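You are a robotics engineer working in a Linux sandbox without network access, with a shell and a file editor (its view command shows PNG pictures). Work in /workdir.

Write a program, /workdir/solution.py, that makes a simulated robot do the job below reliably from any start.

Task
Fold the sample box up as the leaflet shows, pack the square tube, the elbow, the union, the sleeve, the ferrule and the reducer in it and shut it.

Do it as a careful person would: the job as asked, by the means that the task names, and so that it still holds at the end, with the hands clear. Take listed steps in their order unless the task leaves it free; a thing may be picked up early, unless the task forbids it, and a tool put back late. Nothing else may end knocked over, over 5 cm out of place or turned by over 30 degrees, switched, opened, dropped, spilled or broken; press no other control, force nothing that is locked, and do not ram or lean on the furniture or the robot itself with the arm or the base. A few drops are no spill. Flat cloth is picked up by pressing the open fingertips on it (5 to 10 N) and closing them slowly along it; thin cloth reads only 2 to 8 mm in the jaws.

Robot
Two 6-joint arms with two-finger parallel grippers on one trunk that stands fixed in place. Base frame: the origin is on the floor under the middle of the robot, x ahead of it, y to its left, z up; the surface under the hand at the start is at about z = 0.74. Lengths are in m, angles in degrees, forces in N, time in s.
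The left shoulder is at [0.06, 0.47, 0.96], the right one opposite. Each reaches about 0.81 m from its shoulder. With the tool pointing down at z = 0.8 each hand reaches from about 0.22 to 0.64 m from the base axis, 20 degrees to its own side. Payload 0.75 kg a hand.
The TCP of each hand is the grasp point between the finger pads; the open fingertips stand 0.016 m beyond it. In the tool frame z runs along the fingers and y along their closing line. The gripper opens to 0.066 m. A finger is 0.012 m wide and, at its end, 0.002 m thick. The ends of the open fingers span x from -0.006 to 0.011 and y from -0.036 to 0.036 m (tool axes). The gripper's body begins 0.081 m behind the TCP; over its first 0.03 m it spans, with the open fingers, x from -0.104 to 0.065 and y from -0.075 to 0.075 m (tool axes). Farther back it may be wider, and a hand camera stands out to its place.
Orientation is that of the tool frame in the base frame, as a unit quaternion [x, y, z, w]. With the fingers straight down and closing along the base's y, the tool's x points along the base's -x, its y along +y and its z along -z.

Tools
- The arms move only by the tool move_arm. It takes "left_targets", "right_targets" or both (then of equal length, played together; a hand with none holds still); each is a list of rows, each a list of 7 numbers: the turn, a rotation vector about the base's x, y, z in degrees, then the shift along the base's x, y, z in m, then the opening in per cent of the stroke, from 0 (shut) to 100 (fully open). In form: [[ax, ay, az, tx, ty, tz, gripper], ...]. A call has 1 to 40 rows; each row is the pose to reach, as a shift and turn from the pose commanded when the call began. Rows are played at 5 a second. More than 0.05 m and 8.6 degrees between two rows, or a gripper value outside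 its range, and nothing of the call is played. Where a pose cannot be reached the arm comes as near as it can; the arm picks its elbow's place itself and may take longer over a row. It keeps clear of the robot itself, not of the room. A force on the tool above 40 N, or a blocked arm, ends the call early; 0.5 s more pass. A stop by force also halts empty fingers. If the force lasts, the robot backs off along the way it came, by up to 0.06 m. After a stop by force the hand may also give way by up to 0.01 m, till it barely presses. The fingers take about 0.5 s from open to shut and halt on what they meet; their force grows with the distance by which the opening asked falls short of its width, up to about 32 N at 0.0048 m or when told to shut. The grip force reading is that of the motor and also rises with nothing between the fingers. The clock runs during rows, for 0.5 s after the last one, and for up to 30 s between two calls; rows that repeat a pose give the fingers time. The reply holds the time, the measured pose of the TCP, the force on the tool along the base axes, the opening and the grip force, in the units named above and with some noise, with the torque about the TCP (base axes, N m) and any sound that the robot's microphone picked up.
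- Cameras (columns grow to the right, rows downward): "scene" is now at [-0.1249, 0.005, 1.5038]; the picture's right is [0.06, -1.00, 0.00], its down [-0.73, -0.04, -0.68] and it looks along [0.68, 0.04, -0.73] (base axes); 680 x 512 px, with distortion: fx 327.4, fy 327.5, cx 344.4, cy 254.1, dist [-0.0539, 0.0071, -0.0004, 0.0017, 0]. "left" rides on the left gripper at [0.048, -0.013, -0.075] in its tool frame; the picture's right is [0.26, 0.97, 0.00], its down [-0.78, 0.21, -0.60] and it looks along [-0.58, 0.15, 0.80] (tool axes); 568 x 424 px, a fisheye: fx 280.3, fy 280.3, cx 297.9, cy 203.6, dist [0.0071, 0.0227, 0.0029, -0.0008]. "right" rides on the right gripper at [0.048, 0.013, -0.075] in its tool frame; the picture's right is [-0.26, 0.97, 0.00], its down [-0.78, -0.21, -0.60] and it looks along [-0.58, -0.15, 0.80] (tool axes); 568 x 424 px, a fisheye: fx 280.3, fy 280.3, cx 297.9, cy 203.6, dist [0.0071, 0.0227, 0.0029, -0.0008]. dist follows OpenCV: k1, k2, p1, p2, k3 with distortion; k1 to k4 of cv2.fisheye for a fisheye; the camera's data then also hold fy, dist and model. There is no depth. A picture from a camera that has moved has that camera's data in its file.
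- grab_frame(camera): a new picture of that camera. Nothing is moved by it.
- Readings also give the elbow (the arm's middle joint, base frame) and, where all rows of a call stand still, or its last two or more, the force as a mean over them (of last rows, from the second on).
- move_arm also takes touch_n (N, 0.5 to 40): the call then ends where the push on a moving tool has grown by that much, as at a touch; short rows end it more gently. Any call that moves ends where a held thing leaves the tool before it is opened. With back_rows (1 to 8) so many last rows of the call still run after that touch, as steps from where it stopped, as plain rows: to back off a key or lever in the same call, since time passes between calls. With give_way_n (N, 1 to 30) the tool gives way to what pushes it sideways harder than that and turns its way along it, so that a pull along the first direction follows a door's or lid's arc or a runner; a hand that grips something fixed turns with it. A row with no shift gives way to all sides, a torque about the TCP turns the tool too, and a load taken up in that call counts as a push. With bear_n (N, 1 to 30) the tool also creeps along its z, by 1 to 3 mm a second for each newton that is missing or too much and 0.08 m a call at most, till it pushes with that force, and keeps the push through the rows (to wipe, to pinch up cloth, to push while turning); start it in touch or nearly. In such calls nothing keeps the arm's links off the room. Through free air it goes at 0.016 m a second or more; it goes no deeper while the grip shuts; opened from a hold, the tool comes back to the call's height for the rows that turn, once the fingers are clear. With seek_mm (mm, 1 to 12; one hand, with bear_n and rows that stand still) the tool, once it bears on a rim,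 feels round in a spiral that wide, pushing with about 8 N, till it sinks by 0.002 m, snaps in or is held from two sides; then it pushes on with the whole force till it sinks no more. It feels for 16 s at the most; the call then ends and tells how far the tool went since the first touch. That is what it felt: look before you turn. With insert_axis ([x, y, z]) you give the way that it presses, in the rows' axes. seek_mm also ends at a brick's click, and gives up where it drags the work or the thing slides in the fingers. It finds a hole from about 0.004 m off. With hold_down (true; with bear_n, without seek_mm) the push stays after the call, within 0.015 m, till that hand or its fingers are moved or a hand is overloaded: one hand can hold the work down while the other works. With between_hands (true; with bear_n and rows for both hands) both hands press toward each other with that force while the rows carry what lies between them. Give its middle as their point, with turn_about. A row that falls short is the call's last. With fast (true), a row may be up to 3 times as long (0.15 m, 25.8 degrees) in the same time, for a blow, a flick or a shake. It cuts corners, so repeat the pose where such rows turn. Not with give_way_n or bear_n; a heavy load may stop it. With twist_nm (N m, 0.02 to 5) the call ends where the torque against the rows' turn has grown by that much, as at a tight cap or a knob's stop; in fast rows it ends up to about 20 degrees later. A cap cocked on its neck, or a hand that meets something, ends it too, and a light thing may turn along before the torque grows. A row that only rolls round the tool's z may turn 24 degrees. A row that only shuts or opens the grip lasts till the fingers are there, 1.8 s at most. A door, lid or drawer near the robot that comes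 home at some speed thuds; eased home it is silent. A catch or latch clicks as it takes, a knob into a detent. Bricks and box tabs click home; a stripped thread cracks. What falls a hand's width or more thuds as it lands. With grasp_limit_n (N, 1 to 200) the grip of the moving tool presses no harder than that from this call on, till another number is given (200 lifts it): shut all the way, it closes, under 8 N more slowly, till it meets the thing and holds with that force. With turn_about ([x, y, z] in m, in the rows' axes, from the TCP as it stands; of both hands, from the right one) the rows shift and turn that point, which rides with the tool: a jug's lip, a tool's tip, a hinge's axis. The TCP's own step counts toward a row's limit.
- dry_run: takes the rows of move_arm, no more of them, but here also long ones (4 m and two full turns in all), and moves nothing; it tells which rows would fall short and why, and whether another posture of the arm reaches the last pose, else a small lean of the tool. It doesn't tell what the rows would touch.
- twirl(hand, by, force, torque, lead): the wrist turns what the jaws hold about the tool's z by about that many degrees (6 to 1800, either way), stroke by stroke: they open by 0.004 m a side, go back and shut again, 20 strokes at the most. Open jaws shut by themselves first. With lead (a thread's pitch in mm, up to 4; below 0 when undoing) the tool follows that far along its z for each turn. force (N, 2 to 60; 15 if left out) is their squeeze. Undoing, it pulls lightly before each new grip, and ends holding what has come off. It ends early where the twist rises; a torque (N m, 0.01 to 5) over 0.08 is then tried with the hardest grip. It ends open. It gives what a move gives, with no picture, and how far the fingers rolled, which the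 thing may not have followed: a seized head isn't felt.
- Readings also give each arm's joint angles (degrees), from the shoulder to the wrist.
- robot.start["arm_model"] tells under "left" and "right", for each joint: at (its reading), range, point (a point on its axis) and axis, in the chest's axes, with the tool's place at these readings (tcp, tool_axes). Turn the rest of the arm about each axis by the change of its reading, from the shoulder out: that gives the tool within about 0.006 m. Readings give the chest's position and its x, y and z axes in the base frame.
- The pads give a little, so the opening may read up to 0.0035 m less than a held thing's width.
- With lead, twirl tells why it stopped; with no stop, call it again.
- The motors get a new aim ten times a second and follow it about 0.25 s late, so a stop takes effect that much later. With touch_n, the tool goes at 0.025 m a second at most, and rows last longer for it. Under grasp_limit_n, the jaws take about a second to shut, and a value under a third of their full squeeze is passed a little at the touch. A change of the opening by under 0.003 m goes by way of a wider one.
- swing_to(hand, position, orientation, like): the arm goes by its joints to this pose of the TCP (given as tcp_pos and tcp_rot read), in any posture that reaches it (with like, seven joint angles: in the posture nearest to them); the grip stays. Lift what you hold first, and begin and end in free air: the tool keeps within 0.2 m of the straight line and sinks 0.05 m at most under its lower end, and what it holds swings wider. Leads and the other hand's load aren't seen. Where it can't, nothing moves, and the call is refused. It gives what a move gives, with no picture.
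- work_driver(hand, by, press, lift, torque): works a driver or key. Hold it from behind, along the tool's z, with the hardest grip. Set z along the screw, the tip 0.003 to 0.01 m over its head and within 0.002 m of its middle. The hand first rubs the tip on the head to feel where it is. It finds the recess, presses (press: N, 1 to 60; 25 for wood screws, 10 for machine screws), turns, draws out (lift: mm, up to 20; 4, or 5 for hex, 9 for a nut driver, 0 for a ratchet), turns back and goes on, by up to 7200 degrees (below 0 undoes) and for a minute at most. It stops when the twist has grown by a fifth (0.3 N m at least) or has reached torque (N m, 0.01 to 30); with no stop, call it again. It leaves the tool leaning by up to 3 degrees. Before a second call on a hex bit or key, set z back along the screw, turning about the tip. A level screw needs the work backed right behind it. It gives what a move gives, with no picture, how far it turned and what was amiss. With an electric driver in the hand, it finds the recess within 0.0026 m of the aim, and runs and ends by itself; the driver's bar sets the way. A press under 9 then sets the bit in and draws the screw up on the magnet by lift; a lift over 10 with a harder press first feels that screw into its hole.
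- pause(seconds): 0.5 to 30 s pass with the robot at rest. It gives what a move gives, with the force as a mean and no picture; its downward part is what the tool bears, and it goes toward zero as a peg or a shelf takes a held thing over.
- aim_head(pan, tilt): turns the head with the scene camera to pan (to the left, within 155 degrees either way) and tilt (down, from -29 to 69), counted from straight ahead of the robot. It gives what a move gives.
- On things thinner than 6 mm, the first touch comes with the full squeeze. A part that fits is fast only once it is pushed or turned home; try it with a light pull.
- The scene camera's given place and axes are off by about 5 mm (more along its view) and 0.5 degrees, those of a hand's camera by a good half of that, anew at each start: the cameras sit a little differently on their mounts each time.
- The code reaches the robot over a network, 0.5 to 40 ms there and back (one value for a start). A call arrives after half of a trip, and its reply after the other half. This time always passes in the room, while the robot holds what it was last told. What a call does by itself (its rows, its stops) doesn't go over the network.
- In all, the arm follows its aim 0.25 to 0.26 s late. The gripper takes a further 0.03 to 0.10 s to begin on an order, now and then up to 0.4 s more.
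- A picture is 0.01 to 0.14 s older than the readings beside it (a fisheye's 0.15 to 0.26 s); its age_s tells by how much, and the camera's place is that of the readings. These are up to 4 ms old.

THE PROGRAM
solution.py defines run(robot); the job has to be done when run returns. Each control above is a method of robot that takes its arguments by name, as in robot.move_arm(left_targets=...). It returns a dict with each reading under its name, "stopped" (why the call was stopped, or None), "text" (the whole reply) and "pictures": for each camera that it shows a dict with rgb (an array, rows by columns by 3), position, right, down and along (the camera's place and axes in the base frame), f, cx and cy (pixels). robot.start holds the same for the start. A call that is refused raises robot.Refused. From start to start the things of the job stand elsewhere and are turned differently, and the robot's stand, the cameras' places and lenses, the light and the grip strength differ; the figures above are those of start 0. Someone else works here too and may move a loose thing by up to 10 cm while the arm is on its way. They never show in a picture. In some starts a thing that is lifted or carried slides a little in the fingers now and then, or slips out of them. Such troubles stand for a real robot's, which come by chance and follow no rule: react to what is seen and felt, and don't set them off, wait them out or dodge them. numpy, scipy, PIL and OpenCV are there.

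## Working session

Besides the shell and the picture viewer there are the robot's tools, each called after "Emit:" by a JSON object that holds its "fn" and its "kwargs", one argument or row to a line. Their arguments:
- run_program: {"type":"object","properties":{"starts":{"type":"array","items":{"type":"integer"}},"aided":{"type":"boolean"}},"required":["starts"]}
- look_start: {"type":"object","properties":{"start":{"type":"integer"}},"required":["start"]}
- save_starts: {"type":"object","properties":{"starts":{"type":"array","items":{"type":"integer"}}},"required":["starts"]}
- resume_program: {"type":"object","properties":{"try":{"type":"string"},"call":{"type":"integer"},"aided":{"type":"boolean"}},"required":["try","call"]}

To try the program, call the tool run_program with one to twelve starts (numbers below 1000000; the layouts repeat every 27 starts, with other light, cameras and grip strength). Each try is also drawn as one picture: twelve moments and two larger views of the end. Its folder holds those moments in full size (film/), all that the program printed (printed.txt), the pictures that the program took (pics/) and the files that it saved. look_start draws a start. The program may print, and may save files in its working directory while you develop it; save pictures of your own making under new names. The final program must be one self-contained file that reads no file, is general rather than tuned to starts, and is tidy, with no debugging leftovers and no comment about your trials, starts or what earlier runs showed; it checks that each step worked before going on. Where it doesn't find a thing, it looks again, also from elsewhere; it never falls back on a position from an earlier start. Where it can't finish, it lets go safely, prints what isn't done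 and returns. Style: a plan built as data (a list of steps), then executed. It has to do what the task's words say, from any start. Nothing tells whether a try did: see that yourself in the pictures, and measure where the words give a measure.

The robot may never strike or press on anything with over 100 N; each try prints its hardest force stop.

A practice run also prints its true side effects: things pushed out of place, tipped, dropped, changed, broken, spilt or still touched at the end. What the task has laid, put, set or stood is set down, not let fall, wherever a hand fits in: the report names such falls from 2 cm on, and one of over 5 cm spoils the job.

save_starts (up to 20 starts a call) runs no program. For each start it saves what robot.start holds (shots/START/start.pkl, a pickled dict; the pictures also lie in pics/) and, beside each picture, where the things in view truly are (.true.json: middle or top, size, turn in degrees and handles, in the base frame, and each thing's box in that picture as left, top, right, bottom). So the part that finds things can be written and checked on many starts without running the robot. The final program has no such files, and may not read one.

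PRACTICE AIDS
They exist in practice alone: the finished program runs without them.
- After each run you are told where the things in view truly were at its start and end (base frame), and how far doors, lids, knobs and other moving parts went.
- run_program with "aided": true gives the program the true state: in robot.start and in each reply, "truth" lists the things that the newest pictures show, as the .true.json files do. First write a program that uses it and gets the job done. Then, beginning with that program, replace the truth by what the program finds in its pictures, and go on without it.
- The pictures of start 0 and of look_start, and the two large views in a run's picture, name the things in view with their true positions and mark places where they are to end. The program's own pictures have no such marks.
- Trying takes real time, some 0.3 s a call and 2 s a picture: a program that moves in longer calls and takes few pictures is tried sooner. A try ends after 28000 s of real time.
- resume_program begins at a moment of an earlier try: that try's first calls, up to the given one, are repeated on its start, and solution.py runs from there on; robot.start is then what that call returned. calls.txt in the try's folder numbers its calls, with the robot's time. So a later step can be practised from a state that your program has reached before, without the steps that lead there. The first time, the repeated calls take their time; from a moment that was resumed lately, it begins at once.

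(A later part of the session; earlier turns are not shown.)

View /tmp/m0.png

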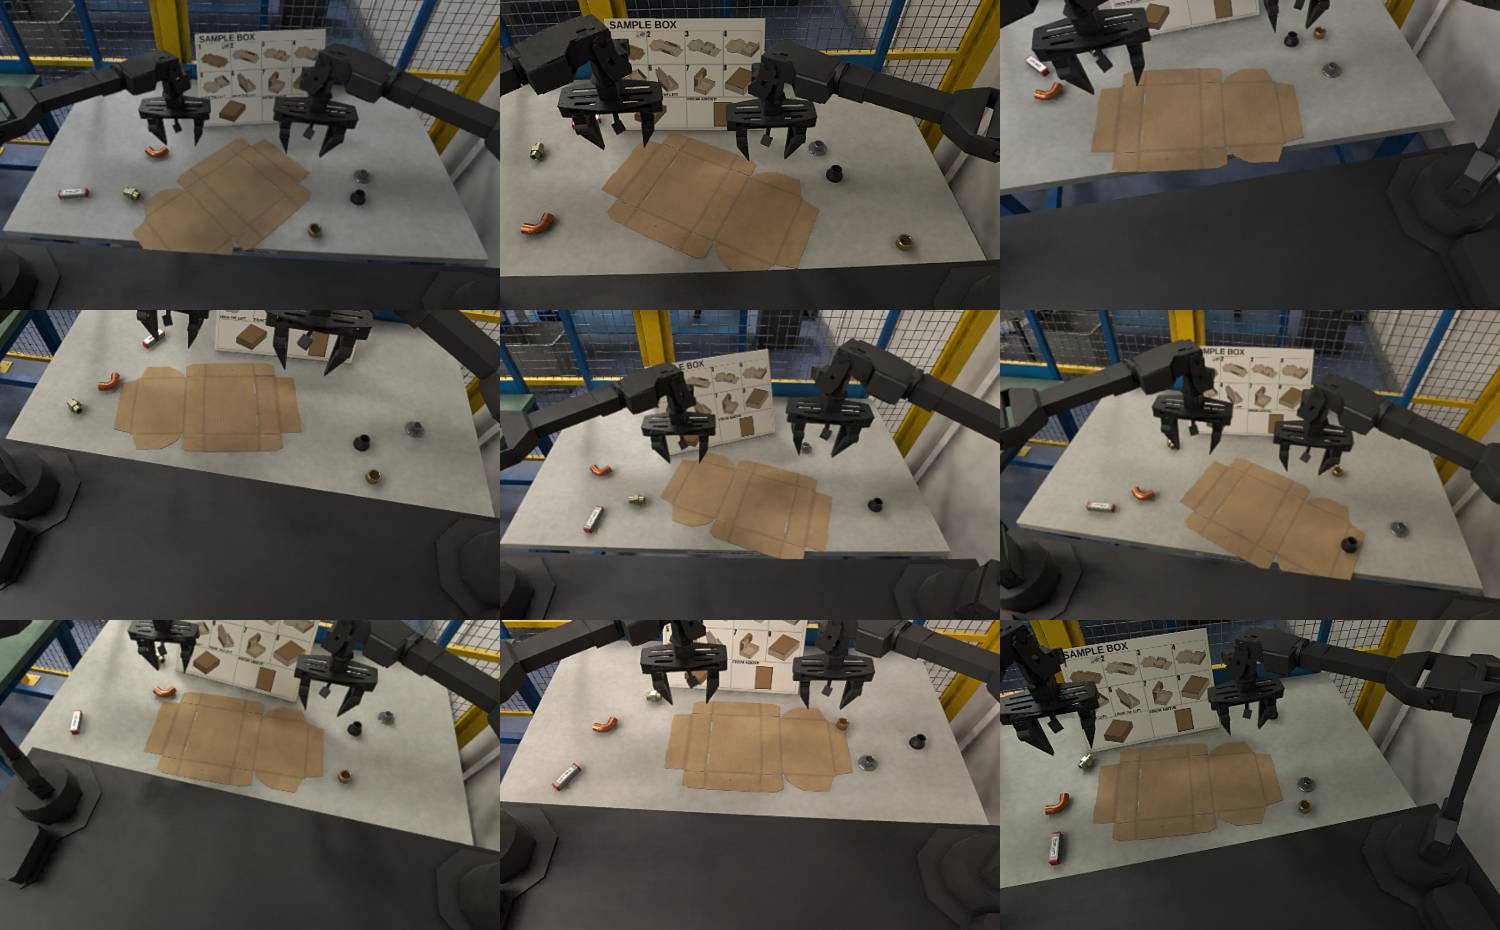

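View /tmp/m1.png

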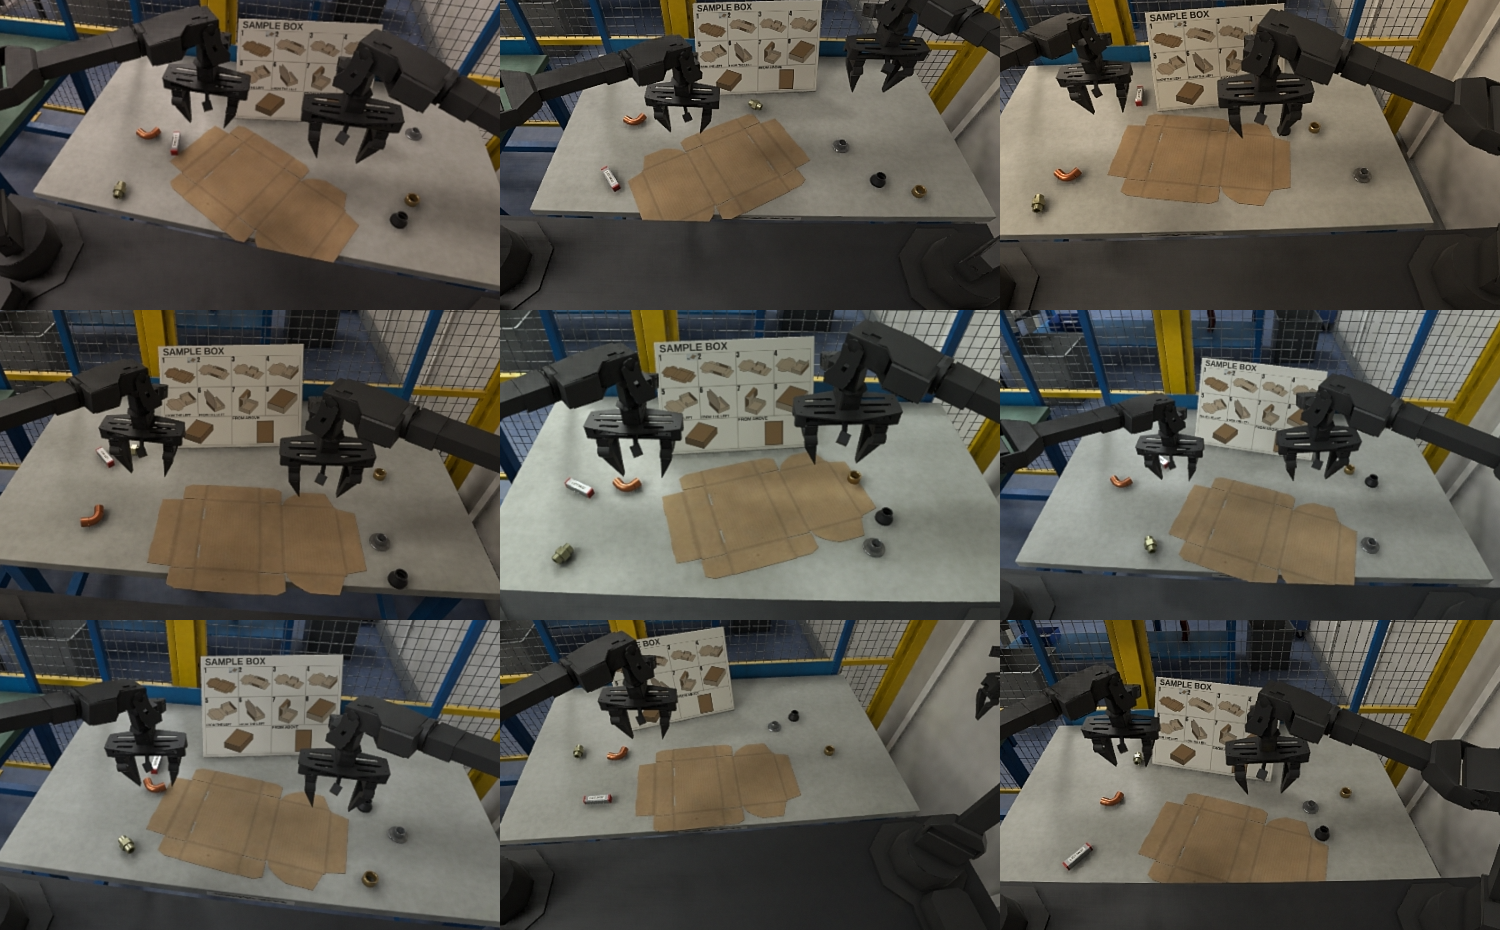

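View /tmp/m2.png

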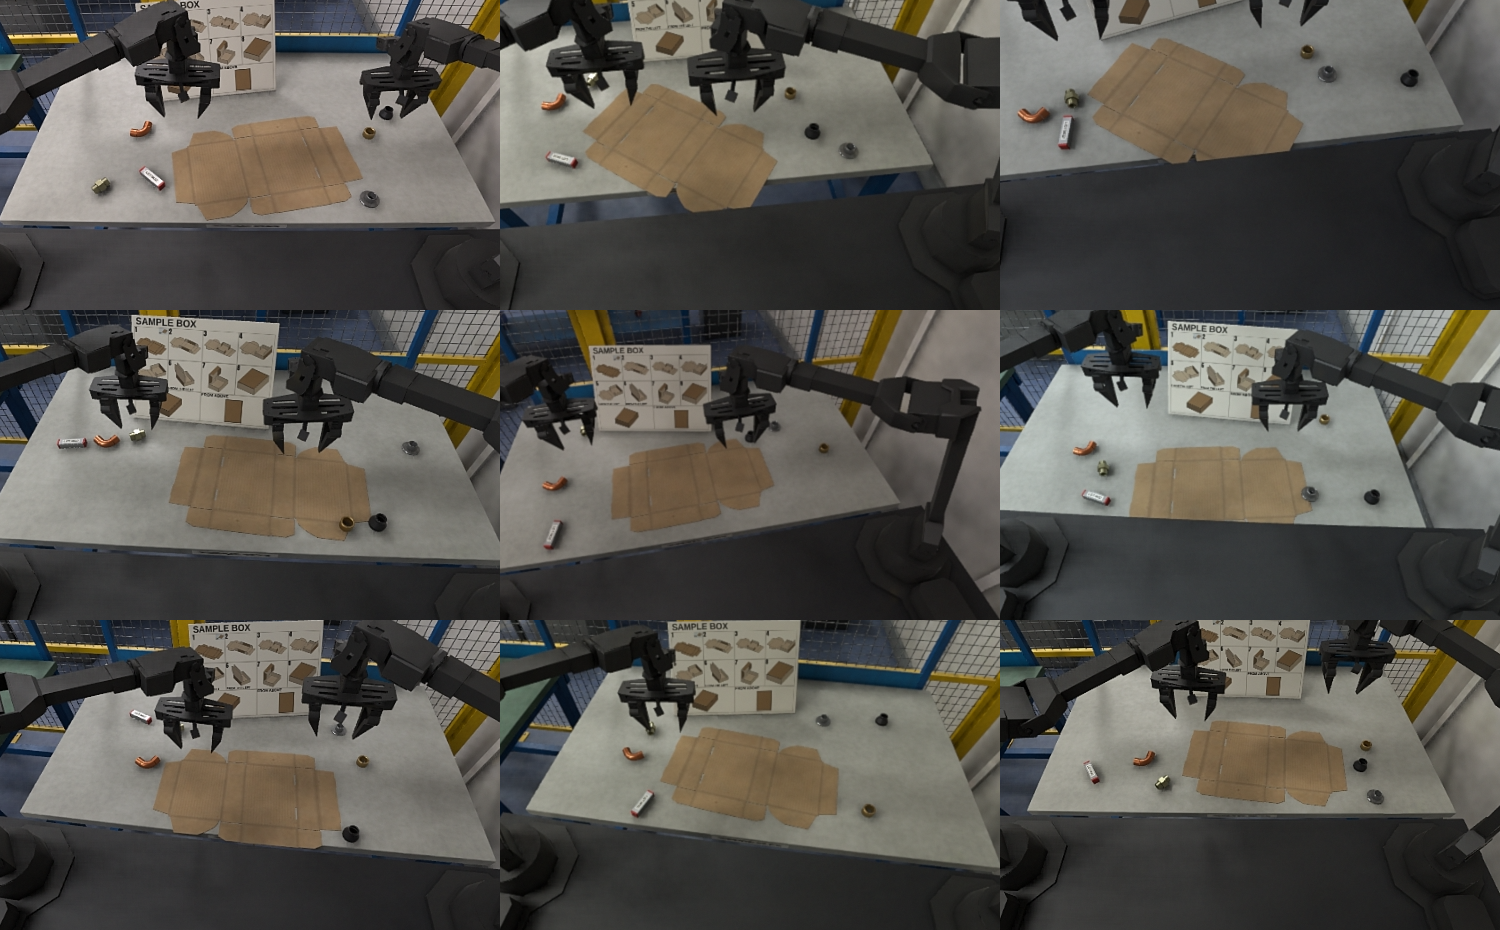

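```bash
cd /workdir; python3 - <<'E'
import json,glob,numpy as np,pickle
acc={}
for s in range(27):
    seen={}
    for c in ['scene','left','right']:
        for t in json.load(open(f'shots/{s}/pics/000_{c}.true.json'))['things']:
            seen.setdefault(t['name'],t)
    b=seen['sample box']; c=np.array(b['centre']); y=np.radians(b['yaw'])
    # refine yaw
    lf=seen.get('sample box lid flap') or seen.get('sample box lid')
    d=np.array(lf['centre'])-c; y=np.arctan2(d[1],d[0])-np.pi/2
    R=np.array([[np.cos(y),-np.sin(y),0],[np.sin(y),np.cos(y),0],[0,0,1]])
    for n,t in seen.items():
        if 'moves' in t:
            acc.setdefault(n,[]).append(np.r_[R.T@(t['centre']-c),R.T@(t['pivot']-c),R.T@t['axis'],R.T@(t['handles'][0]-c) if 'handles' in t else [0,0,0],t['shut_open']])
        elif n not in ['sample box','square tube','elbow','union','sleeve','ferrule','reducer','sample box inside']: print(s,t)
    st=pickle.load(open(f'shots/{s}/start.pkl','rb'))
    print(s,st['chest position'],st['head pan, tilt'],st['pictures']['scene']['position'],st['pictures']['scene']['f'],st['pictures']['scene']['rgb'].shape,st['pictures']['left']['f'],st['pictures']['left']['rgb'].shape,st['left_tcp_pos'],st['right_tcp_pos'],st['arm_model']['left']['point'][1], b['foot_top_z'])
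np.set_printoptions(precision=4,suppress=True,linewidth=200)
for n,a in acc.items():
    a=np.array(a); print(n,len(a),a.mean(0), a.std(0).max())
E
```

```text
0 [0.0, 0.0001, 0.9599] [3.5, 46.9] [-0.1249  0.005   1.5038] 327.4 (512, 680, 3) 280.3 (424, 568, 3) [0.3911, 0.1474, 0.9694] [0.3315, -0.1259, 1.0252] [0.06, 0.47, 0.0] [0.74, 0.742]
1 [-0.0, -0.0001, 0.9602] [-2.2, 47.6] [-0.1219 -0.0032  1.4989] 386.0 (512, 680, 3) 280.3 (424, 568, 3) [0.3146, 0.1637, 1.0507] [0.342, -0.0901, 0.9803] [0.06, 0.47, 0.0] [0.74, 0.742]
2 [-0.0, 0.0002, 0.9599] [-10.5, 57.7] [-0.1371 -0.013   1.4892] 367.6 (512, 680, 3) 280.3 (424, 568, 3) [0.2735, 0.0976, 1.0558] [0.4411, -0.2525, 0.9758] [0.06, 0.47, 0.0] [0.74, 0.742]
3 [-0.0002, -0.0001, 0.9599] [9.8, 60.6] [-0.1403  0.0116  1.4857] 338.0 (512, 680, 3) 280.3 (424, 568, 3) [0.366, 0.2019, 1.0239] [0.2866, -0.0446, 1.0727] [0.06, 0.47, 0.0] [0.74, 0.742]
4 [0.0001, 0.0001, 0.96] [0.6, 46.8] [-1.2470e-01  8.0000e-04  1.5039e+00] 298.4 (512, 680, 3) 280.3 (424, 568, 3) [0.3411, 0.0934, 1.0064] [0.3035, -0.1832, 1.0746] [0.06, 0.47, 0.0] [0.74, 0.742]
5 [0.0001, -0.0001, 0.9601] [8.6, 46.0] [-0.1249  0.0124  1.5051] 313.0 (512, 680, 3) 280.3 (424, 568, 3) [0.3241, 0.1436, 1.0488] [0.3416, -0.0913, 1.0058] [0.06, 0.47, 0.0] [0.74, 0.742]
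6 [-0.0002, -0.0001, 0.9599] [14.1, 58.8] [-0.1393  0.017   1.4879] 313.3 (512, 680, 3) 280.3 (424, 568, 3) [0.4014, 0.2851, 0.9749] [0.3464, -0.0717, 0.9849] [0.06, 0.47, 0.0] [0.74, 0.742]
7 [0.0, -0.0, 0.96] [3.0, 56.7] [-0.1348  0.0038  1.4905] 337.2 (512, 680, 3) 280.3 (424, 568, 3) [0.3383, 0.1043, 1.0231] [0.3788, -0.1758, 0.9772] [0.06, 0.47, 0.0] [0.74, 0.742]
8 [-0.0, -0.0, 0.9601] [-12.1, 50.5] [-0.13   -0.0166  1.4987] 333.9 (512, 680, 3) 280.3 (424, 568, 3) [0.3138, 0.1647, 1.0738] [0.3797, -0.175, 0.9866] [0.06, 0.47, 0.0] [0.74, 0.742]
9 [-0.0, 0.0001, 0.9599] [12.3, 48.8] [-0.1283  0.0172  1.5012] 338.6 (512, 680, 3) 280.3 (424, 568, 3) [0.3212, 0.1507, 1.0466] [0.2751, -0.0921, 1.056] [0.06, 0.47, 0.0] [0.74, 0.742]
10 [0.0, 0.0, 0.96] [0.8, 51.3] [-1.2890e-01  1.1000e-03  1.4977e+00] 312.4 (512, 680, 3) 280.3 (424, 568, 3) [0.3424, 0.0906, 0.9684] [0.3828, -0.3012, 1.0661] [0.06, 0.47, 0.0] [0.74, 0.742]Traceback (most recent call last):
  File "<stdin>", line 11, in <module>
TypeError: 'NoneType' object is not subscriptable
```

```bash
cd /workdir; python3 - <<'E'
import json,glob,numpy as np,pickle
acc={}
for s in range(27):
    seen={}
    for c in ['scene','left','right']:
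        for t in json.load(open(f'shots/{s}/pics/000_{c}.true.json'))['things']:
            seen.setdefault(t['name'],t)
    b=seen['sample box']; c=np.array(b['centre']); y=np.radians(b['yaw'])
    lf=seen.get('sample box lid flap') or seen.get('sample box lid')
    if lf is None: continue
    d=np.array(lf['centre'])-c; y=np.arctan2(d[1],d[0])-np.pi/2
    R=np.array([[np.cos(y),-np.sin(y),0],[np.sin(y),np.cos(y),0],[0,0,1]])
    for n,t in seen.items():
        if 'moves' in t:
            acc.setdefault(n,[]).append(np.r_[R.T@(t['centre']-c),R.T@(t['pivot']-c),R.T@t['axis'],R.T@(t['handles'][0]-c) if 'handles' in t else [0,0,0],t['shut_open']])
        elif n not in ['sample box','square tube','elbow','union','sleeve','ferrule','reducer','sample box inside']: print(s,t)
np.set_printoptions(precision=4,suppress=True,linewidth=200)
for n,a in sorted(acc.items()):
    a=np.array(a); print(f'{n:32s}',len(a),a.mean(0), a.std(0).max().round(4))
E
cat > solution.py <<'E'
import numpy as np
from scipy.spatial.transform import Rotation as Rot
def run(robot):
    s=robot.start
    def go(hand,p,R,g=100):
        nonlocal s
        p0=np.array(s[hand+'_tcp_pos']);R0=Rot.from_quat(s[hand+'_tcp_rot'])
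        rv=(R*R0.inv()).as_rotvec(degrees=True);d=np.array(p)-p0
        n=int(max(np.linalg.norm(rv)/8,np.linalg.norm(d)/0.04))+1
        rows=[list(rv*(i+1)/n)+list(d*(i+1)/n)+[g] for i in range(n)]
        s=robot.move_arm(**{hand+'_targets':rows+[rows[-1]]*2})
        print(s['text'],list(s['pictures']))
    D=Rot.from_quat([0,1,0,0])
    go('right',[0.33,-0.35,1.02],D)
    go('left',[0.33,0.35,1.02],D)
    robot.grab_frame(camera='scene')
    robot.aim_head(pan=0,tilt=32)
    go('left',[0.42,0.05,0.98],Rot.from_euler('y',-35,degrees=True)*D)
    robot.grab_frame(camera='left')
    go('left',[0.55,0.05,0.95],Rot.from_euler('y',-35,degrees=True)*D)
    robot.grab_frame(camera='left')
    go('left',[0.62,0.07,0.93],Rot.from_euler('y',-35,degrees=True)*D)
    robot.grab_frame(camera='left')
    go('left',[0.33,0.05,0.95],Rot.from_euler('y',20,degrees=True)*D)
    robot.grab_frame(camera='left')
E
```

```text
sample box back wall             19 [-0.      0.1017  0.      0.0001  0.0746  0.      1.0003  0.0006  0.      0.      0.      0.     90.      0.    ] 0.0035
sample box front wall            11 [ 0.0001 -0.1019  0.      0.0001 -0.0746  0.     -0.9999 -0.0005  0.      0.      0.      0.     90.      0.    ] 0.0025
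sample box inner wall            8 [ 0.0002 -0.1604  0.      0.0001 -0.1333  0.     -0.9993 -0.0015  0.      0.0003 -0.179   0.     90.      0.    ] 0.0022
sample box left back ear         10 [-0.1278  0.1009  0.     -0.1285  0.0721  0.      1.0005  0.0008  0.     -0.1167  0.1231  0.     90.      0.    ] 0.004
sample box left front ear        5 [-0.1278 -0.1015  0.     -0.1286 -0.0723  0.     -1.0008 -0.0001  0.     -0.1167 -0.1243  0.     90.      0.    ] 0.0026
sample box left lid wing         13 [-0.1185  0.2035  0.     -0.0975  0.2002  0.     -0.0007  1.0003  0.     -0.1366  0.2166  0.     90.      0.    ] 0.0041
sample box left side             5 [-0.1283  0.0002  0.     -0.1008  0.0001  0.     -0.0013  1.0003  0.      0.      0.      0.     90.      0.    ] 0.0034
sample box lid                   22 [ 0.0001  0.1996  0.     -0.0001  0.1285  0.      1.0002  0.0008  0.      0.      0.      0.     90.      0.    ] 0.0034
sample box lid flap              17 [ 0.      0.2937  0.     -0.      0.2705  0.      1.0005  0.0009  0.      0.      0.3097  0.     90.      0.    ] 0.0035
sample box right back ear        14 [ 0.1277  0.1009  0.      0.1285  0.0721  0.      1.0003  0.0012  0.      0.1234  0.1231  0.     90.      0.    ] 0.0038
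sample box right front ear       14 [ 0.1277 -0.1015  0.      0.1285 -0.0723  0.     -0.9997 -0.0002  0.      0.1236 -0.1243  0.     90.      0.    ] 0.003
sample box right lid wing        17 [ 0.1184  0.2032  0.      0.0975  0.1999  0.      0.0007 -1.0006  0.      0.1364  0.2164  0.     90.      0.    ] 0.0035
sample box right side            12 [ 0.1282 -0.0002  0.      0.101  -0.0002  0.      0.0009 -1.0001  0.      0.      0.      0.     90.      0.    ] 0.0037
sample box wall top              9 [-0.     -0.1313  0.      0.0002 -0.1288  0.     -0.9997 -0.0011  0.      0.      0.      0.     90.      0.    ] 0.0023
```

Emit:
{"fn": "run_program", "kwargs": {
  "starts": [7],
  "aided": true
}}

```text
start 7: the program ran to its end; ended at 14 s after 12 calls; force stops 0; side effects: none; picture: runs/003_start7/film.png
truly, at the start (base frame, m): sample box middle [0.442, 0.01, 0.741], turned 180.0 degrees; square tube middle [0.298, 0.448, 0.75], turned -30.0 degrees; sample box inside top [0.442, 0.009, 0.742], turned 180.0 degrees; elbow middle [0.475, 0.386, 0.752], turned -103.0 degrees; union middle [0.596, 0.264, 0.755], turned 92.0 degrees; sleeve middle [0.518, -0.3, 0.752], turned 121.0 degrees; ferrule middle [0.389, -0.353, 0.751], turned -144.0 degrees; reducer middle [0.466, -0.507, 0.755], turned -48.0 degrees; sample box lid middle [0.441, -0.19, 0.741], turned to 0.0 degrees (shut 90.0, open 0.0); sample box right lid wing middle [0.323, -0.193, 0.741], turned to -0.0 degrees (shut 90.0, open 0.0); sample box back wall middle [0.442, -0.092, 0.741], turned to -0.0 degrees (shut 90.0, open 0.0); sample box right back ear middle [0.314, -0.091, 0.741], turned to -0.0 degrees (shut 90.0, open 0.0); sample box lid flap middle [0.441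, -0.284, 0.741], turned to -0.0 degrees (shut 90.0, open 0.0); sample box right front ear middle [0.315, 0.112, 0.741], turned to -0.0 degrees (shut 90.0, open 0.0); sample box left lid wing middle [0.56, -0.194, 0.741], turned to 0.0 degrees (shut 90.0, open 0.0); sample box right side middle [0.314, 0.01, 0.741], turned to -0.0 degrees (shut 90.0, open 0.0)
truly, at the end (base frame, m): sample box middle [0.442, 0.01, 0.741], turned 180.0 degrees; square tube middle [0.298, 0.448, 0.75], turned -30.0 degrees; sample box inside top [0.442, 0.009, 0.742], turned 180.0 degrees; elbow middle [0.475, 0.386, 0.752], turned -103.0 degrees; union middle [0.596, 0.264, 0.755], turned 92.0 degrees; sleeve middle [0.518, -0.3, 0.752], turned 121.0 degrees; ferrule middle [0.389, -0.353, 0.751], turned -144.0 degrees; reducer middle [0.466, -0.507, 0.755], turned -48.0 degrees; sample box right side middle [0.314, 0.01, 0.741], turned to -0.0 degrees (shut 90.0, open 0.0); sample box right front ear middle [0.315, 0.112, 0.741], turned to -0.0 degrees (shut 90.0, open 0.0); sample box front wall middle [0.442, 0.111, 0.741], turned to -0.0 degrees (shut 90.0, open 0.0); sample box wall top middle [0.442, 0.141, 0.741], turned to -0.0 degrees (shut 90.0, open 0.0); sample box right back ear middle [0.314, -0.091, 0.741], turned to -0.0 degrees (shut 90.0, open 0.0); sample box inner wall middle [0.443, 0.17, 0.741], turned to -0.0 degrees (shut 90.0, open 0.0); sample box back wall middle [0.442, -0.092, 0.741], turned to -0.0 degrees (shut 90.0, open 0.0); sample box lid flap middle [0.441, -0.284, 0.741], turned to -0.0 degrees (shut 90.0, open 0.0)
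truly, parts that move: sample box lid turns from 90 (shut) to 0 (open) degrees: 0 at the start, 0 to 0 on the way, 0 at the end; sample box right lid wing turns from 90 (shut) to 0 (open) degrees: -0 at the start, -0 to -0 on the way, -0 at the end; sample box back wall turns from 90 (shut) to 0 (open) degrees: -0 at the start, -0 to -0 on the way, -0 at the end; sample box right back ear turns from 90 (shut) to 0 (open) degrees: -0 at the start, -0 to -0 on the way, -0 at the end; sample box lid flap turns from 90 (shut) to 0 (open) degrees: -0 at the start, -0 to -0 on the way, -0 at the end; sample box right front ear turns from 90 (shut) to 0 (open) degrees: -0 at the start, -0 to -0 on the way, -0 at the end; sample box left lid wing turns from 90 (shut) to 0 (open) degrees: 0 at the start, 0 to 0 on the way, 0 at the end; sample box right side turns from 90 (shut) to 0 (open) degrees: -0 at the start, -0 to -0 on the way, -0 at the end
left_finger_gap: 0.0659
left_finger_force: 0.1
left_joint angles: [48.5, 49.1, 0.0, 40.5, -27.4, 67.7, 53.6]
left_elbow: [0.236, 0.2711, 1.1122]
right_tcp_pos: [0.3345, -0.3463, 1.0202]
right_tcp_rot: [0.001, 1.0, 0.001, -0.003]
right_ft_force: [5.9, 4.1, -0.3]
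right_mean force: [6.84, 3.32, -0.07]
right_ft_torque: [0.02, -0.21, 0.0]
right_finger_gap: 0.0661
right_finger_force: 0.1
right_joint angles: [24.1, -10.2, 0.0, 109.0, 0.2, 81.5, 24.1]
right_elbow: [0.065, -0.4691, 1.2666]
left joints allow a turn about the tool's z of: [220.0, -120.0]
chest position: [0.0, -0.0, 0.96]
chest axes: [[1.0, 0.0, 0.0], [0.0, 1.0, 0.0], [0.0, 0.0, 1.0]]
head pan, tilt: [0.0, 32.1] []
time: 11.1
left_tcp_pos: [0.6015, 0.0638, 0.9332]
left_tcp_rot: [-0.001, 0.954, 0.0, 0.298]
left_ft_force: [-6.2, 5.0, 0.9]
left_ft_torque: [-0.11, -0.27, -0.06]
left_finger_gap: 0.0659
left_finger_force: 0.1
left_joint angles: [43.5, 64.3, 0.0, 14.0, -23.8, 76.3, 44.0]
left_elbow: [0.2725, 0.2638, 1.0355]
left hand out of reach, approached as far as the arm can: row 2 (row 2: the arm is stretched; short by 0.019 m and 0.0 degrees)
right_tcp_pos: [0.3343, -0.3465, 1.0202]
right_tcp_rot: [0.001, 1.0, 0.001, -0.003]
right_ft_force: [5.8, 2.6, -0.1]
right_ft_torque: [0.04, -0.18, -0.01]
right_finger_gap: 0.0661
right_finger_force: 0.0
right_joint angles: [24.1, -10.3, 0.0, 109.0, 0.2, 81.5, 24.1]
right_elbow: [0.065, -0.4691, 1.2666]
left joints allow a turn about the tool's z of: [220.0, -130.0]
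chest position: [0.0, -0.0, 0.96]
chest axes: [[1.0, 0.0, 0.0], [0.0, 1.0, 0.0], [0.0, 0.0, 1.0]]
head pan, tilt: [0.0, 32.1] []
time: 13.5
left_tcp_pos: [0.3366, 0.0535, 0.935]
left_tcp_rot: [-0.008, 0.984, 0.013, -0.177]
left_ft_force: [9.8, -11.2, -1.9]
left_mean force: [13.41, -15.89, -0.11]
left_ft_torque: [-0.19, -0.31, 0.07]
left_finger_gap: 0.0659
left_finger_force: 0.1
left_joint angles: [50.5, 42.2, 0.0, 51.6, 15.1, 100.2, 52.2]
left_elbow: [0.2193, 0.2817, 1.1419]
right_tcp_pos: [0.334, -0.3466, 1.0203]
right_tcp_rot: [0.001, 1.0, 0.001, -0.003]
right_ft_force: [5.1, 3.2, -0.4]
right_mean force: [5.44, 3.01, -0.91]
right_ft_torque: [0.02, -0.17, -0.01]
right_finger_gap: 0.0661
right_finger_force: 0.0
right_joint angles: [24.1, -10.3, 0.0, 109.1, 0.3, 81.5, 24.1]
right_elbow: [0.0657, -0.4683, 1.2651]
left joints allow a turn about the tool's z of: [220.0, -120.0]
chest position: [0.0, -0.0, 0.96]
chest axes: [[1.0, 0.0, 0.0], [0.0, 1.0, 0.0], [0.0, 0.0, 1.0]]
head pan, tilt: [0.0, 32.1] []
```

```bash
cd /workdir; ls -R runs/003_start7 | head -80; cat runs/003_start7/calls.txt | cut -c1-300; head -60 runs/003_start7/printed.txt
```

```text
runs/003_start7:
calls.txt
film
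film.png
pics
printed.txt
solution.py

runs/003_start7/film:
00_0s.png
01_0s.png
02_4s.png
03_4s.png
04_4s.png
05_4s.png
06_10s.png
07_10s.png
08_10s.png
09_10s.png
10_14s.png
11_14s.png

runs/003_start7/pics:
000_left.json
000_left.png
000_right.json
000_right.png
000_scene.json
000_scene.png
003_scene.json
003_scene.png
006_left.json
006_left.png
009_left.json
009_left.png
011_left.json
011_left.png
013_left.json
013_left.png
1 2.0 s move_arm
2 4.3 s move_arm
3 4.3 s grab_frame
4 5.7 s aim_head
5 8.2 s move_arm
6 8.2 s grab_frame
7 10.0 s move_arm
8 10.0 s grab_frame
9 11.1 s move_arm
10 11.1 s grab_frame
11 13.5 s move_arm
12 13.6 s grab_frame
time: 2.0
left_tcp_pos: [0.338, 0.1044, 1.0233]
left_tcp_rot: [0.0, 1.0, 0.005, -0.005]
left_ft_force: [-4.3, 3.5, -4.4]
left_mean force: [-3.63, 4.88, -3.93]
left_ft_torque: [-0.21, -0.24, -0.01]
left_finger_gap: 0.0659
left_finger_force: 0.1
left_joint angles: [52.7, 20.8, 0.0, 68.4, 0.1, 91.6, 52.6]
left_elbow: [0.1567, 0.3422, 1.2214]
right_tcp_pos: [0.3356, -0.3455, 1.0204]
right_tcp_rot: [0.001, 1.0, 0.001, -0.001]
right_ft_force: [10.4, 5.6, 2.0]
right_mean force: [9.23, 5.11, 1.42]
right_ft_torque: [0.09, -0.33, 0.0]
right_finger_gap: 0.0661
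right_finger_force: 0.0
right_joint angles: [24.2, -10.1, 0.0, 108.8, 0.2, 81.4, 24.2]
right_elbow: [0.0655, -0.4636, 1.267]
right joints allow a turn about the tool's z of: [150.0, -190.0]
chest position: [0.0, -0.0, 0.96]
chest axes: [[1.0, 0.0, 0.0], [0.0, 1.0, 0.0], [0.0, 0.0, 1.0]]
head pan, tilt: [3.0, 56.7] []
time: 4.3
left_tcp_pos: [0.3299, 0.349, 1.0217]
left_tcp_rot: [0.001, 1.0, -0.002, -0.006]
left_ft_force: [10.1, -5.1, 3.4]
left_mean force: [9.81, -4.58, 4.02]
left_ft_torque: [0.2, 0.26, 0.04]
left_finger_gap: 0.0659
left_finger_force: 0.0
left_joint angles: [23.8, -11.1, 0.0, 109.6, 0.5, 82.0, 23.6]
left_elbow: [0.061, 0.4702, 1.263]
right_tcp_pos: [0.3351, -0.3458, 1.0203]
right_tcp_rot: [0.001, 1.0, 0.001, -0.002]
right_ft_force: [9.3, 5.5, 1.0]
right_mean force: [8.86, 4.48, 0.79]
right_ft_torque: [0.05, -0.32, 0.01]
right_finger_gap: 0.0661
right_finger_force: 0.0
right_joint angles: [24.2, -10.1, 0.0, 108.9, 0.2, 81.4, 24.2]
right_elbow: [0.065, -0.4691, 1.2666]
left joints allow a turn about the tool's z of: [190.0, -150.0]
chest position: [0.0, -0.0, 0.96]
chest axes: [[1.0, 0.0, 0.0], [0.0, 1.0, 0.0], [0.0, 0.0, 1.0]]
head pan, tilt: [3.0, 56.7] []
time: 8.2
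left_tcp_pos: [0.4175, 0.0549, 0.9777]
left_tcp_rot: [0.004, 0.952, 0.001, 0.307]
left_ft_force: [-7.6, 13.4, -3.3]
left_mean force: [-6.76, 12.76, -2.6]
left_ft_torque: [-0.3, -0.01, -0.16]
left_finger_gap: 0.0659
left_finger_force: 0.1
left_joint angles: [59.9, 26.3, 0.0, 75.8, -34.6, 62.7, 71.5]
left_elbow: [0.1558, 0.3088, 1.2016]
right_tcp_pos: [0.3347, -0.3462, 1.0202]
right_tcp_rot: [0.001, 1.0, 0.001, -0.003]
right_ft_force: [7.0, 4.0, -1.1]
right_mean force: [7.4, 4.05, 0.21]
```

View /workdir/runs/003_start7/film.png

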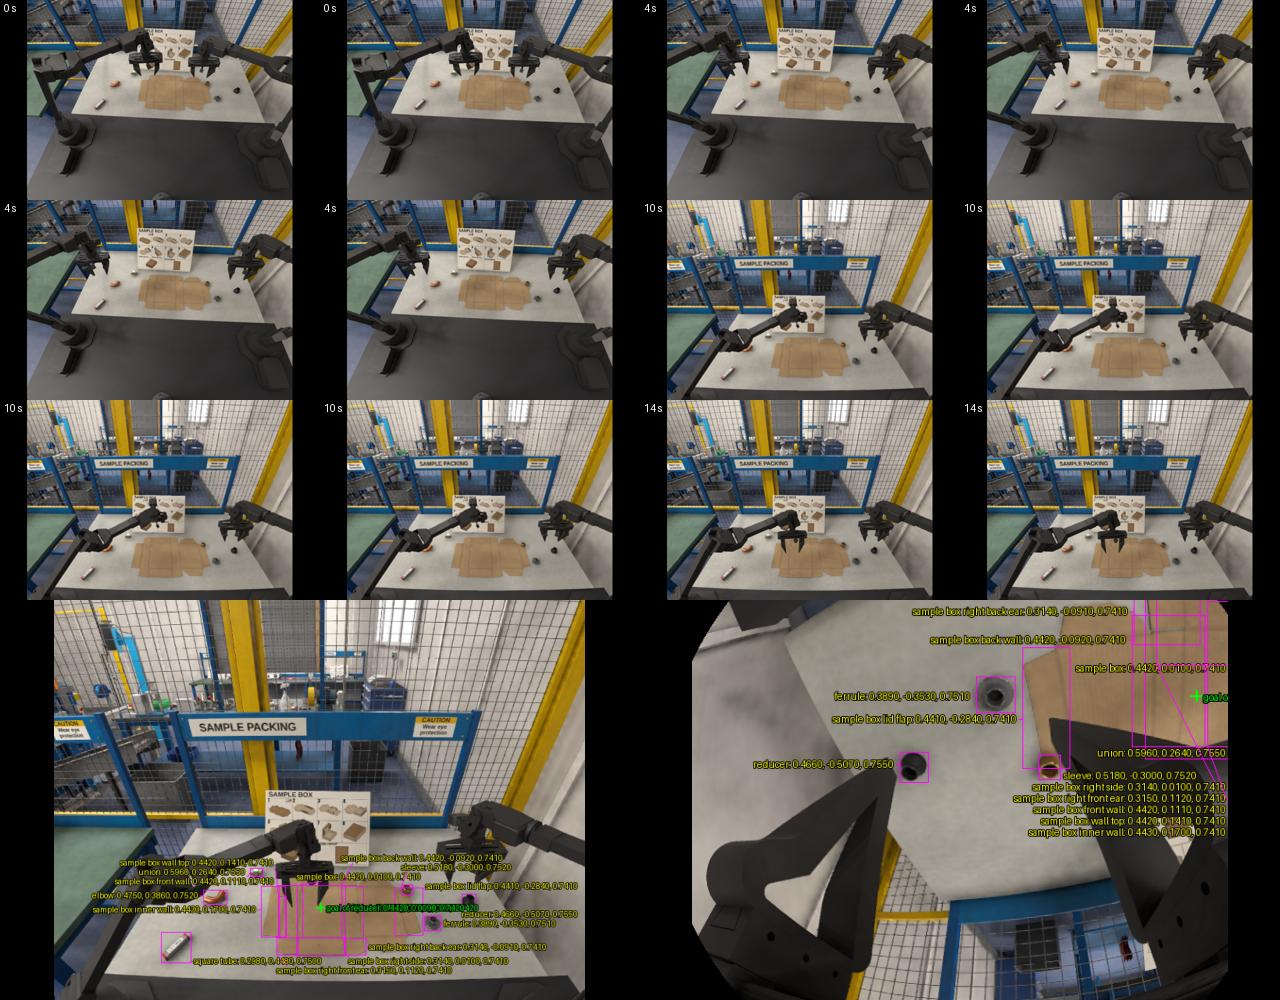

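```bash
cd /workdir; python3 - <<'E'
from PIL import Image
W=Image.new('RGB',(568*3,424*3))
for i,n in enumerate(['006','009','011','013']):
    im=Image.open(f'runs/003_start7/pics/{n}_left.png').rotate(180).resize((852,636),Image.LANCZOS)
    W.paste(im,((i%2)*852,(i//2)*636))
W.save('/tmp/a.png')
E
```

```text
(no output)
```

View /tmp/a.png

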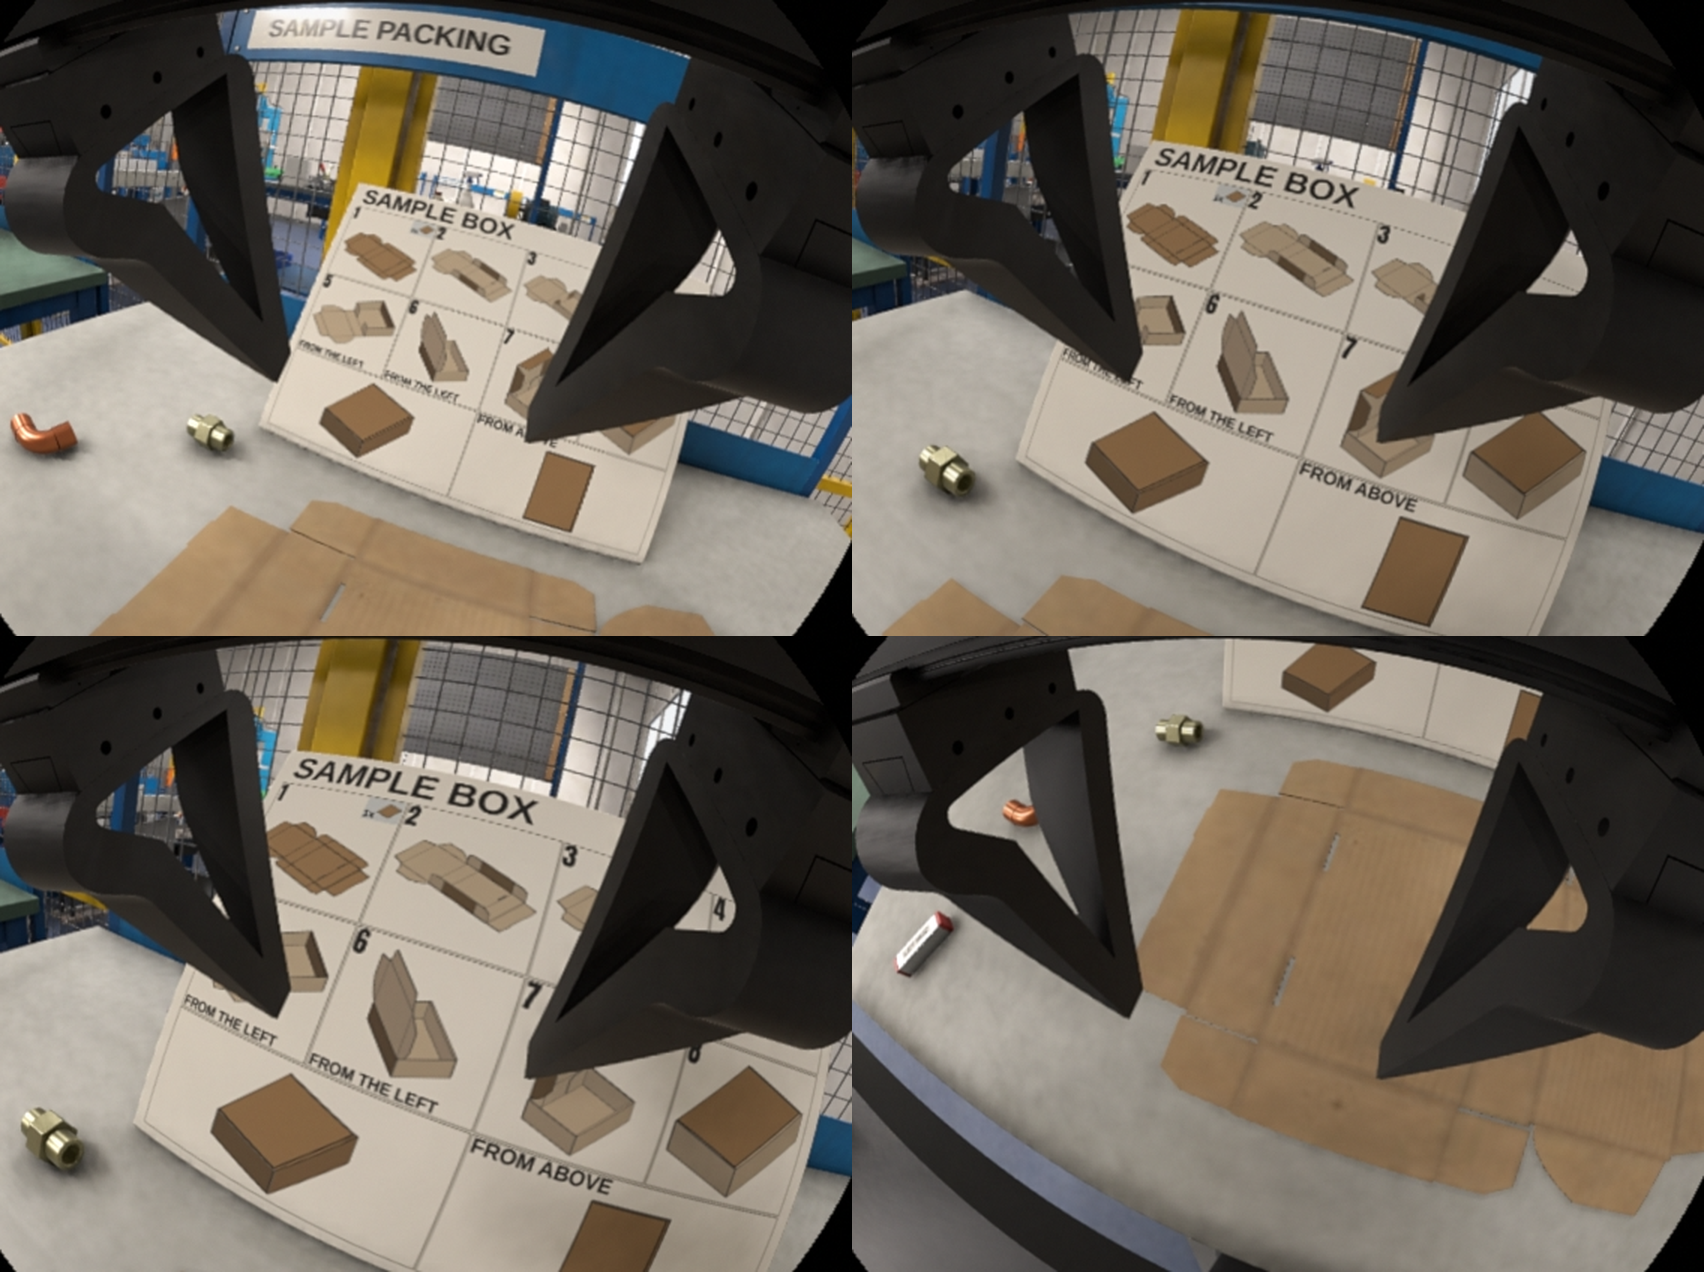

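```bash
cd /workdir; cat > solution.py <<'E'
import numpy as np
from scipy.spatial.transform import Rotation as Rot
def run(robot):
    s=robot.start
    def go(hand,p,R,g=100):
        nonlocal s
        p0=np.array(s[hand+'_tcp_pos']);R0=Rot.from_quat(s[hand+'_tcp_rot'])
        rv=(R*R0.inv()).as_rotvec(degrees=True);d=np.array(p)-p0
        n=int(max(np.linalg.norm(rv)/8,np.linalg.norm(d)/0.04))+1
        rows=[list(rv*(i+1)/n)+list(d*(i+1)/n)+[g] for i in range(n)]
        s=robot.move_arm(**{hand+'_targets':rows+[rows[-1]]*2})
    D=Rot.from_quat([0,1,0,0])
    go('right',[0.33,-0.35,1.02],D)
    Rz=lambda a:Rot.from_euler('z',a,degrees=True)
    Ry=lambda a:Rot.from_euler('y',a,degrees=True)
    for p,a,b in [([0.6,0.12,0.96],-50,-10),([0.68,0.13,0.96],-50,-10),([0.68,0.13,0.90],-50,-10),([0.66,0.05,0.90],-55,-20),([0.66,0.05,0.96],-55,-20),([0.64,0.0,0.96],-60,-30),([0.64,0.0,0.9],-60,-30)]:
        go('left',p,Rz(b)*Ry(a)*D)
        robot.grab_frame(camera='left')
    go('left',[0.33,0.35,1.02],D)
    for p,a,b in [([0.6,-0.05,0.96],-50,10),([0.68,-0.07,0.96],-50,10),([0.68,-0.07,0.90],-50,10),([0.66,0.0,0.90],-55,20),([0.66,0.0,0.96],-55,20)]:
        go('right',p,Rz(b)*Ry(a)*D)
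        robot.grab_frame(camera='right')
    for y in [-0.3,-0.2,-0.1,0,0.1]:
      for x in [0.32,0.42]:
        go('right',[x,y,0.87],Ry(15)*D)
        robot.grab_frame(camera='right')
    go('right',[0.35,0,0.80],Rot.from_euler('x',60,degrees=True)*D,0)
    robot.grab_frame(camera='scene')
    robot.grab_frame(camera='right')
    go('left',[0.35,0.16,0.85],Rot.from_euler('x',-60,degrees=True)*Rz(-90)*D,100)
    robot.grab_frame(camera='left')
    robot.grab_frame(camera='right')
    robot.grab_frame(camera='scene')
E
```

```text
(no output)
```

Emit:
{"fn": "run_program", "kwargs": {
  "starts": [7]
}}

```text
start 7: the program ran to its end; ended at 46 s after 53 calls; force stops 2, the hardest at 40 N; side effects: none; picture: runs/004_start7/film.png
truly, at the start (base frame, m): sample box middle [0.442, 0.01, 0.741], turned 180.0 degrees; square tube middle [0.298, 0.448, 0.75], turned -30.0 degrees; sample box inside top [0.442, 0.009, 0.742], turned 180.0 degrees; elbow middle [0.475, 0.386, 0.752], turned -103.0 degrees; union middle [0.596, 0.264, 0.755], turned 92.0 degrees; sleeve middle [0.518, -0.3, 0.752], turned 121.0 degrees; ferrule middle [0.389, -0.353, 0.751], turned -144.0 degrees; reducer middle [0.466, -0.507, 0.755], turned -48.0 degrees; sample box lid middle [0.441, -0.19, 0.741], turned to 0.0 degrees (shut 90.0, open 0.0); sample box right lid wing middle [0.323, -0.193, 0.741], turned to -0.0 degrees (shut 90.0, open 0.0); sample box back wall middle [0.442, -0.092, 0.741], turned to -0.0 degrees (shut 90.0, open 0.0); sample box right back ear middle [0.314, -0.091, 0.741], turned to -0.0 degrees (shut 90.0, open 0.0); sample box lid flap middle [0.441, -0.284, 0.741], turned to -0.0 degrees (shut 90.0, open 0.0); sample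 box right front ear middle [0.315, 0.112, 0.741], turned to -0.0 degrees (shut 90.0, open 0.0); sample box left lid wing middle [0.56, -0.194, 0.741], turned to 0.0 degrees (shut 90.0, open 0.0); sample box right side middle [0.314, 0.01, 0.741], turned to -0.0 degrees (shut 90.0, open 0.0)
truly, at the end (base frame, m): sample box middle [0.442, 0.01, 0.741], turned 180.0 degrees; square tube middle [0.298, 0.448, 0.75], turned -30.0 degrees; sample box inside top [0.442, 0.009, 0.742], turned 180.0 degrees; elbow middle [0.475, 0.386, 0.752], turned -103.0 degrees; union middle [0.596, 0.264, 0.755], turned 92.0 degrees; sleeve middle [0.518, -0.3, 0.752], turned 121.0 degrees; ferrule middle [0.389, -0.353, 0.751], turned -144.0 degrees; reducer middle [0.466, -0.507, 0.755], turned -48.0 degrees; sample box right side middle [0.314, 0.01, 0.741], turned to -0.0 degrees (shut 90.0, open 0.0); sample box right back ear middle [0.314, -0.091, 0.741], turned to -0.0 degrees (shut 90.0, open 0.0); sample box right front ear middle [0.315, 0.112, 0.741], turned to -0.0 degrees (shut 90.0, open 0.0); sample box inner wall middle [0.443, 0.17, 0.741], turned to -0.0 degrees (shut 90.0, open 0.0); sample box wall top middle [0.442, 0.141, 0.741], turned to -0.0 degrees (shut 90.0, open 0.0); sample box back wall middle [0.442, -0.092, 0.741], turned to -0.0 degrees (shut 90.0, open 0.0); sample box front wall middle [0.442, 0.111, 0.741], turned to -0.0 degrees (shut 90.0, open 0.0); sample box right lid wing middle [0.323, -0.193, 0.741], turned to -0.0 degrees (shut 90.0, open 0.0)
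truly, parts that move: sample box lid turns from 90 (shut) to 0 (open) degrees: 0 at the start, 0 to 0 on the way, 0 at the end; sample box right lid wing turns from 90 (shut) to 0 (open) degrees: -0 at the start, -0 to -0 on the way, -0 at the end; sample box back wall turns from 90 (shut) to 0 (open) degrees: -0 at the start, -0 to -0 on the way, -0 at the end; sample box right back ear turns from 90 (shut) to 0 (open) degrees: -0 at the start, -0 to -0 on the way, -0 at the end; sample box lid flap turns from 90 (shut) to 0 (open) degrees: -0 at the start, -0 to -0 on the way, -0 at the end; sample box right front ear turns from 90 (shut) to 0 (open) degrees: -0 at the start, -0 to -0 on the way, -0 at the end; sample box left lid wing turns from 90 (shut) to 0 (open) degrees: 0 at the start, 0 to 0 on the way, 0 at the end; sample box right side turns from 90 (shut) to 0 (open) degrees: -0 at the start, -0 to -0 on the way, -0 at the end
```

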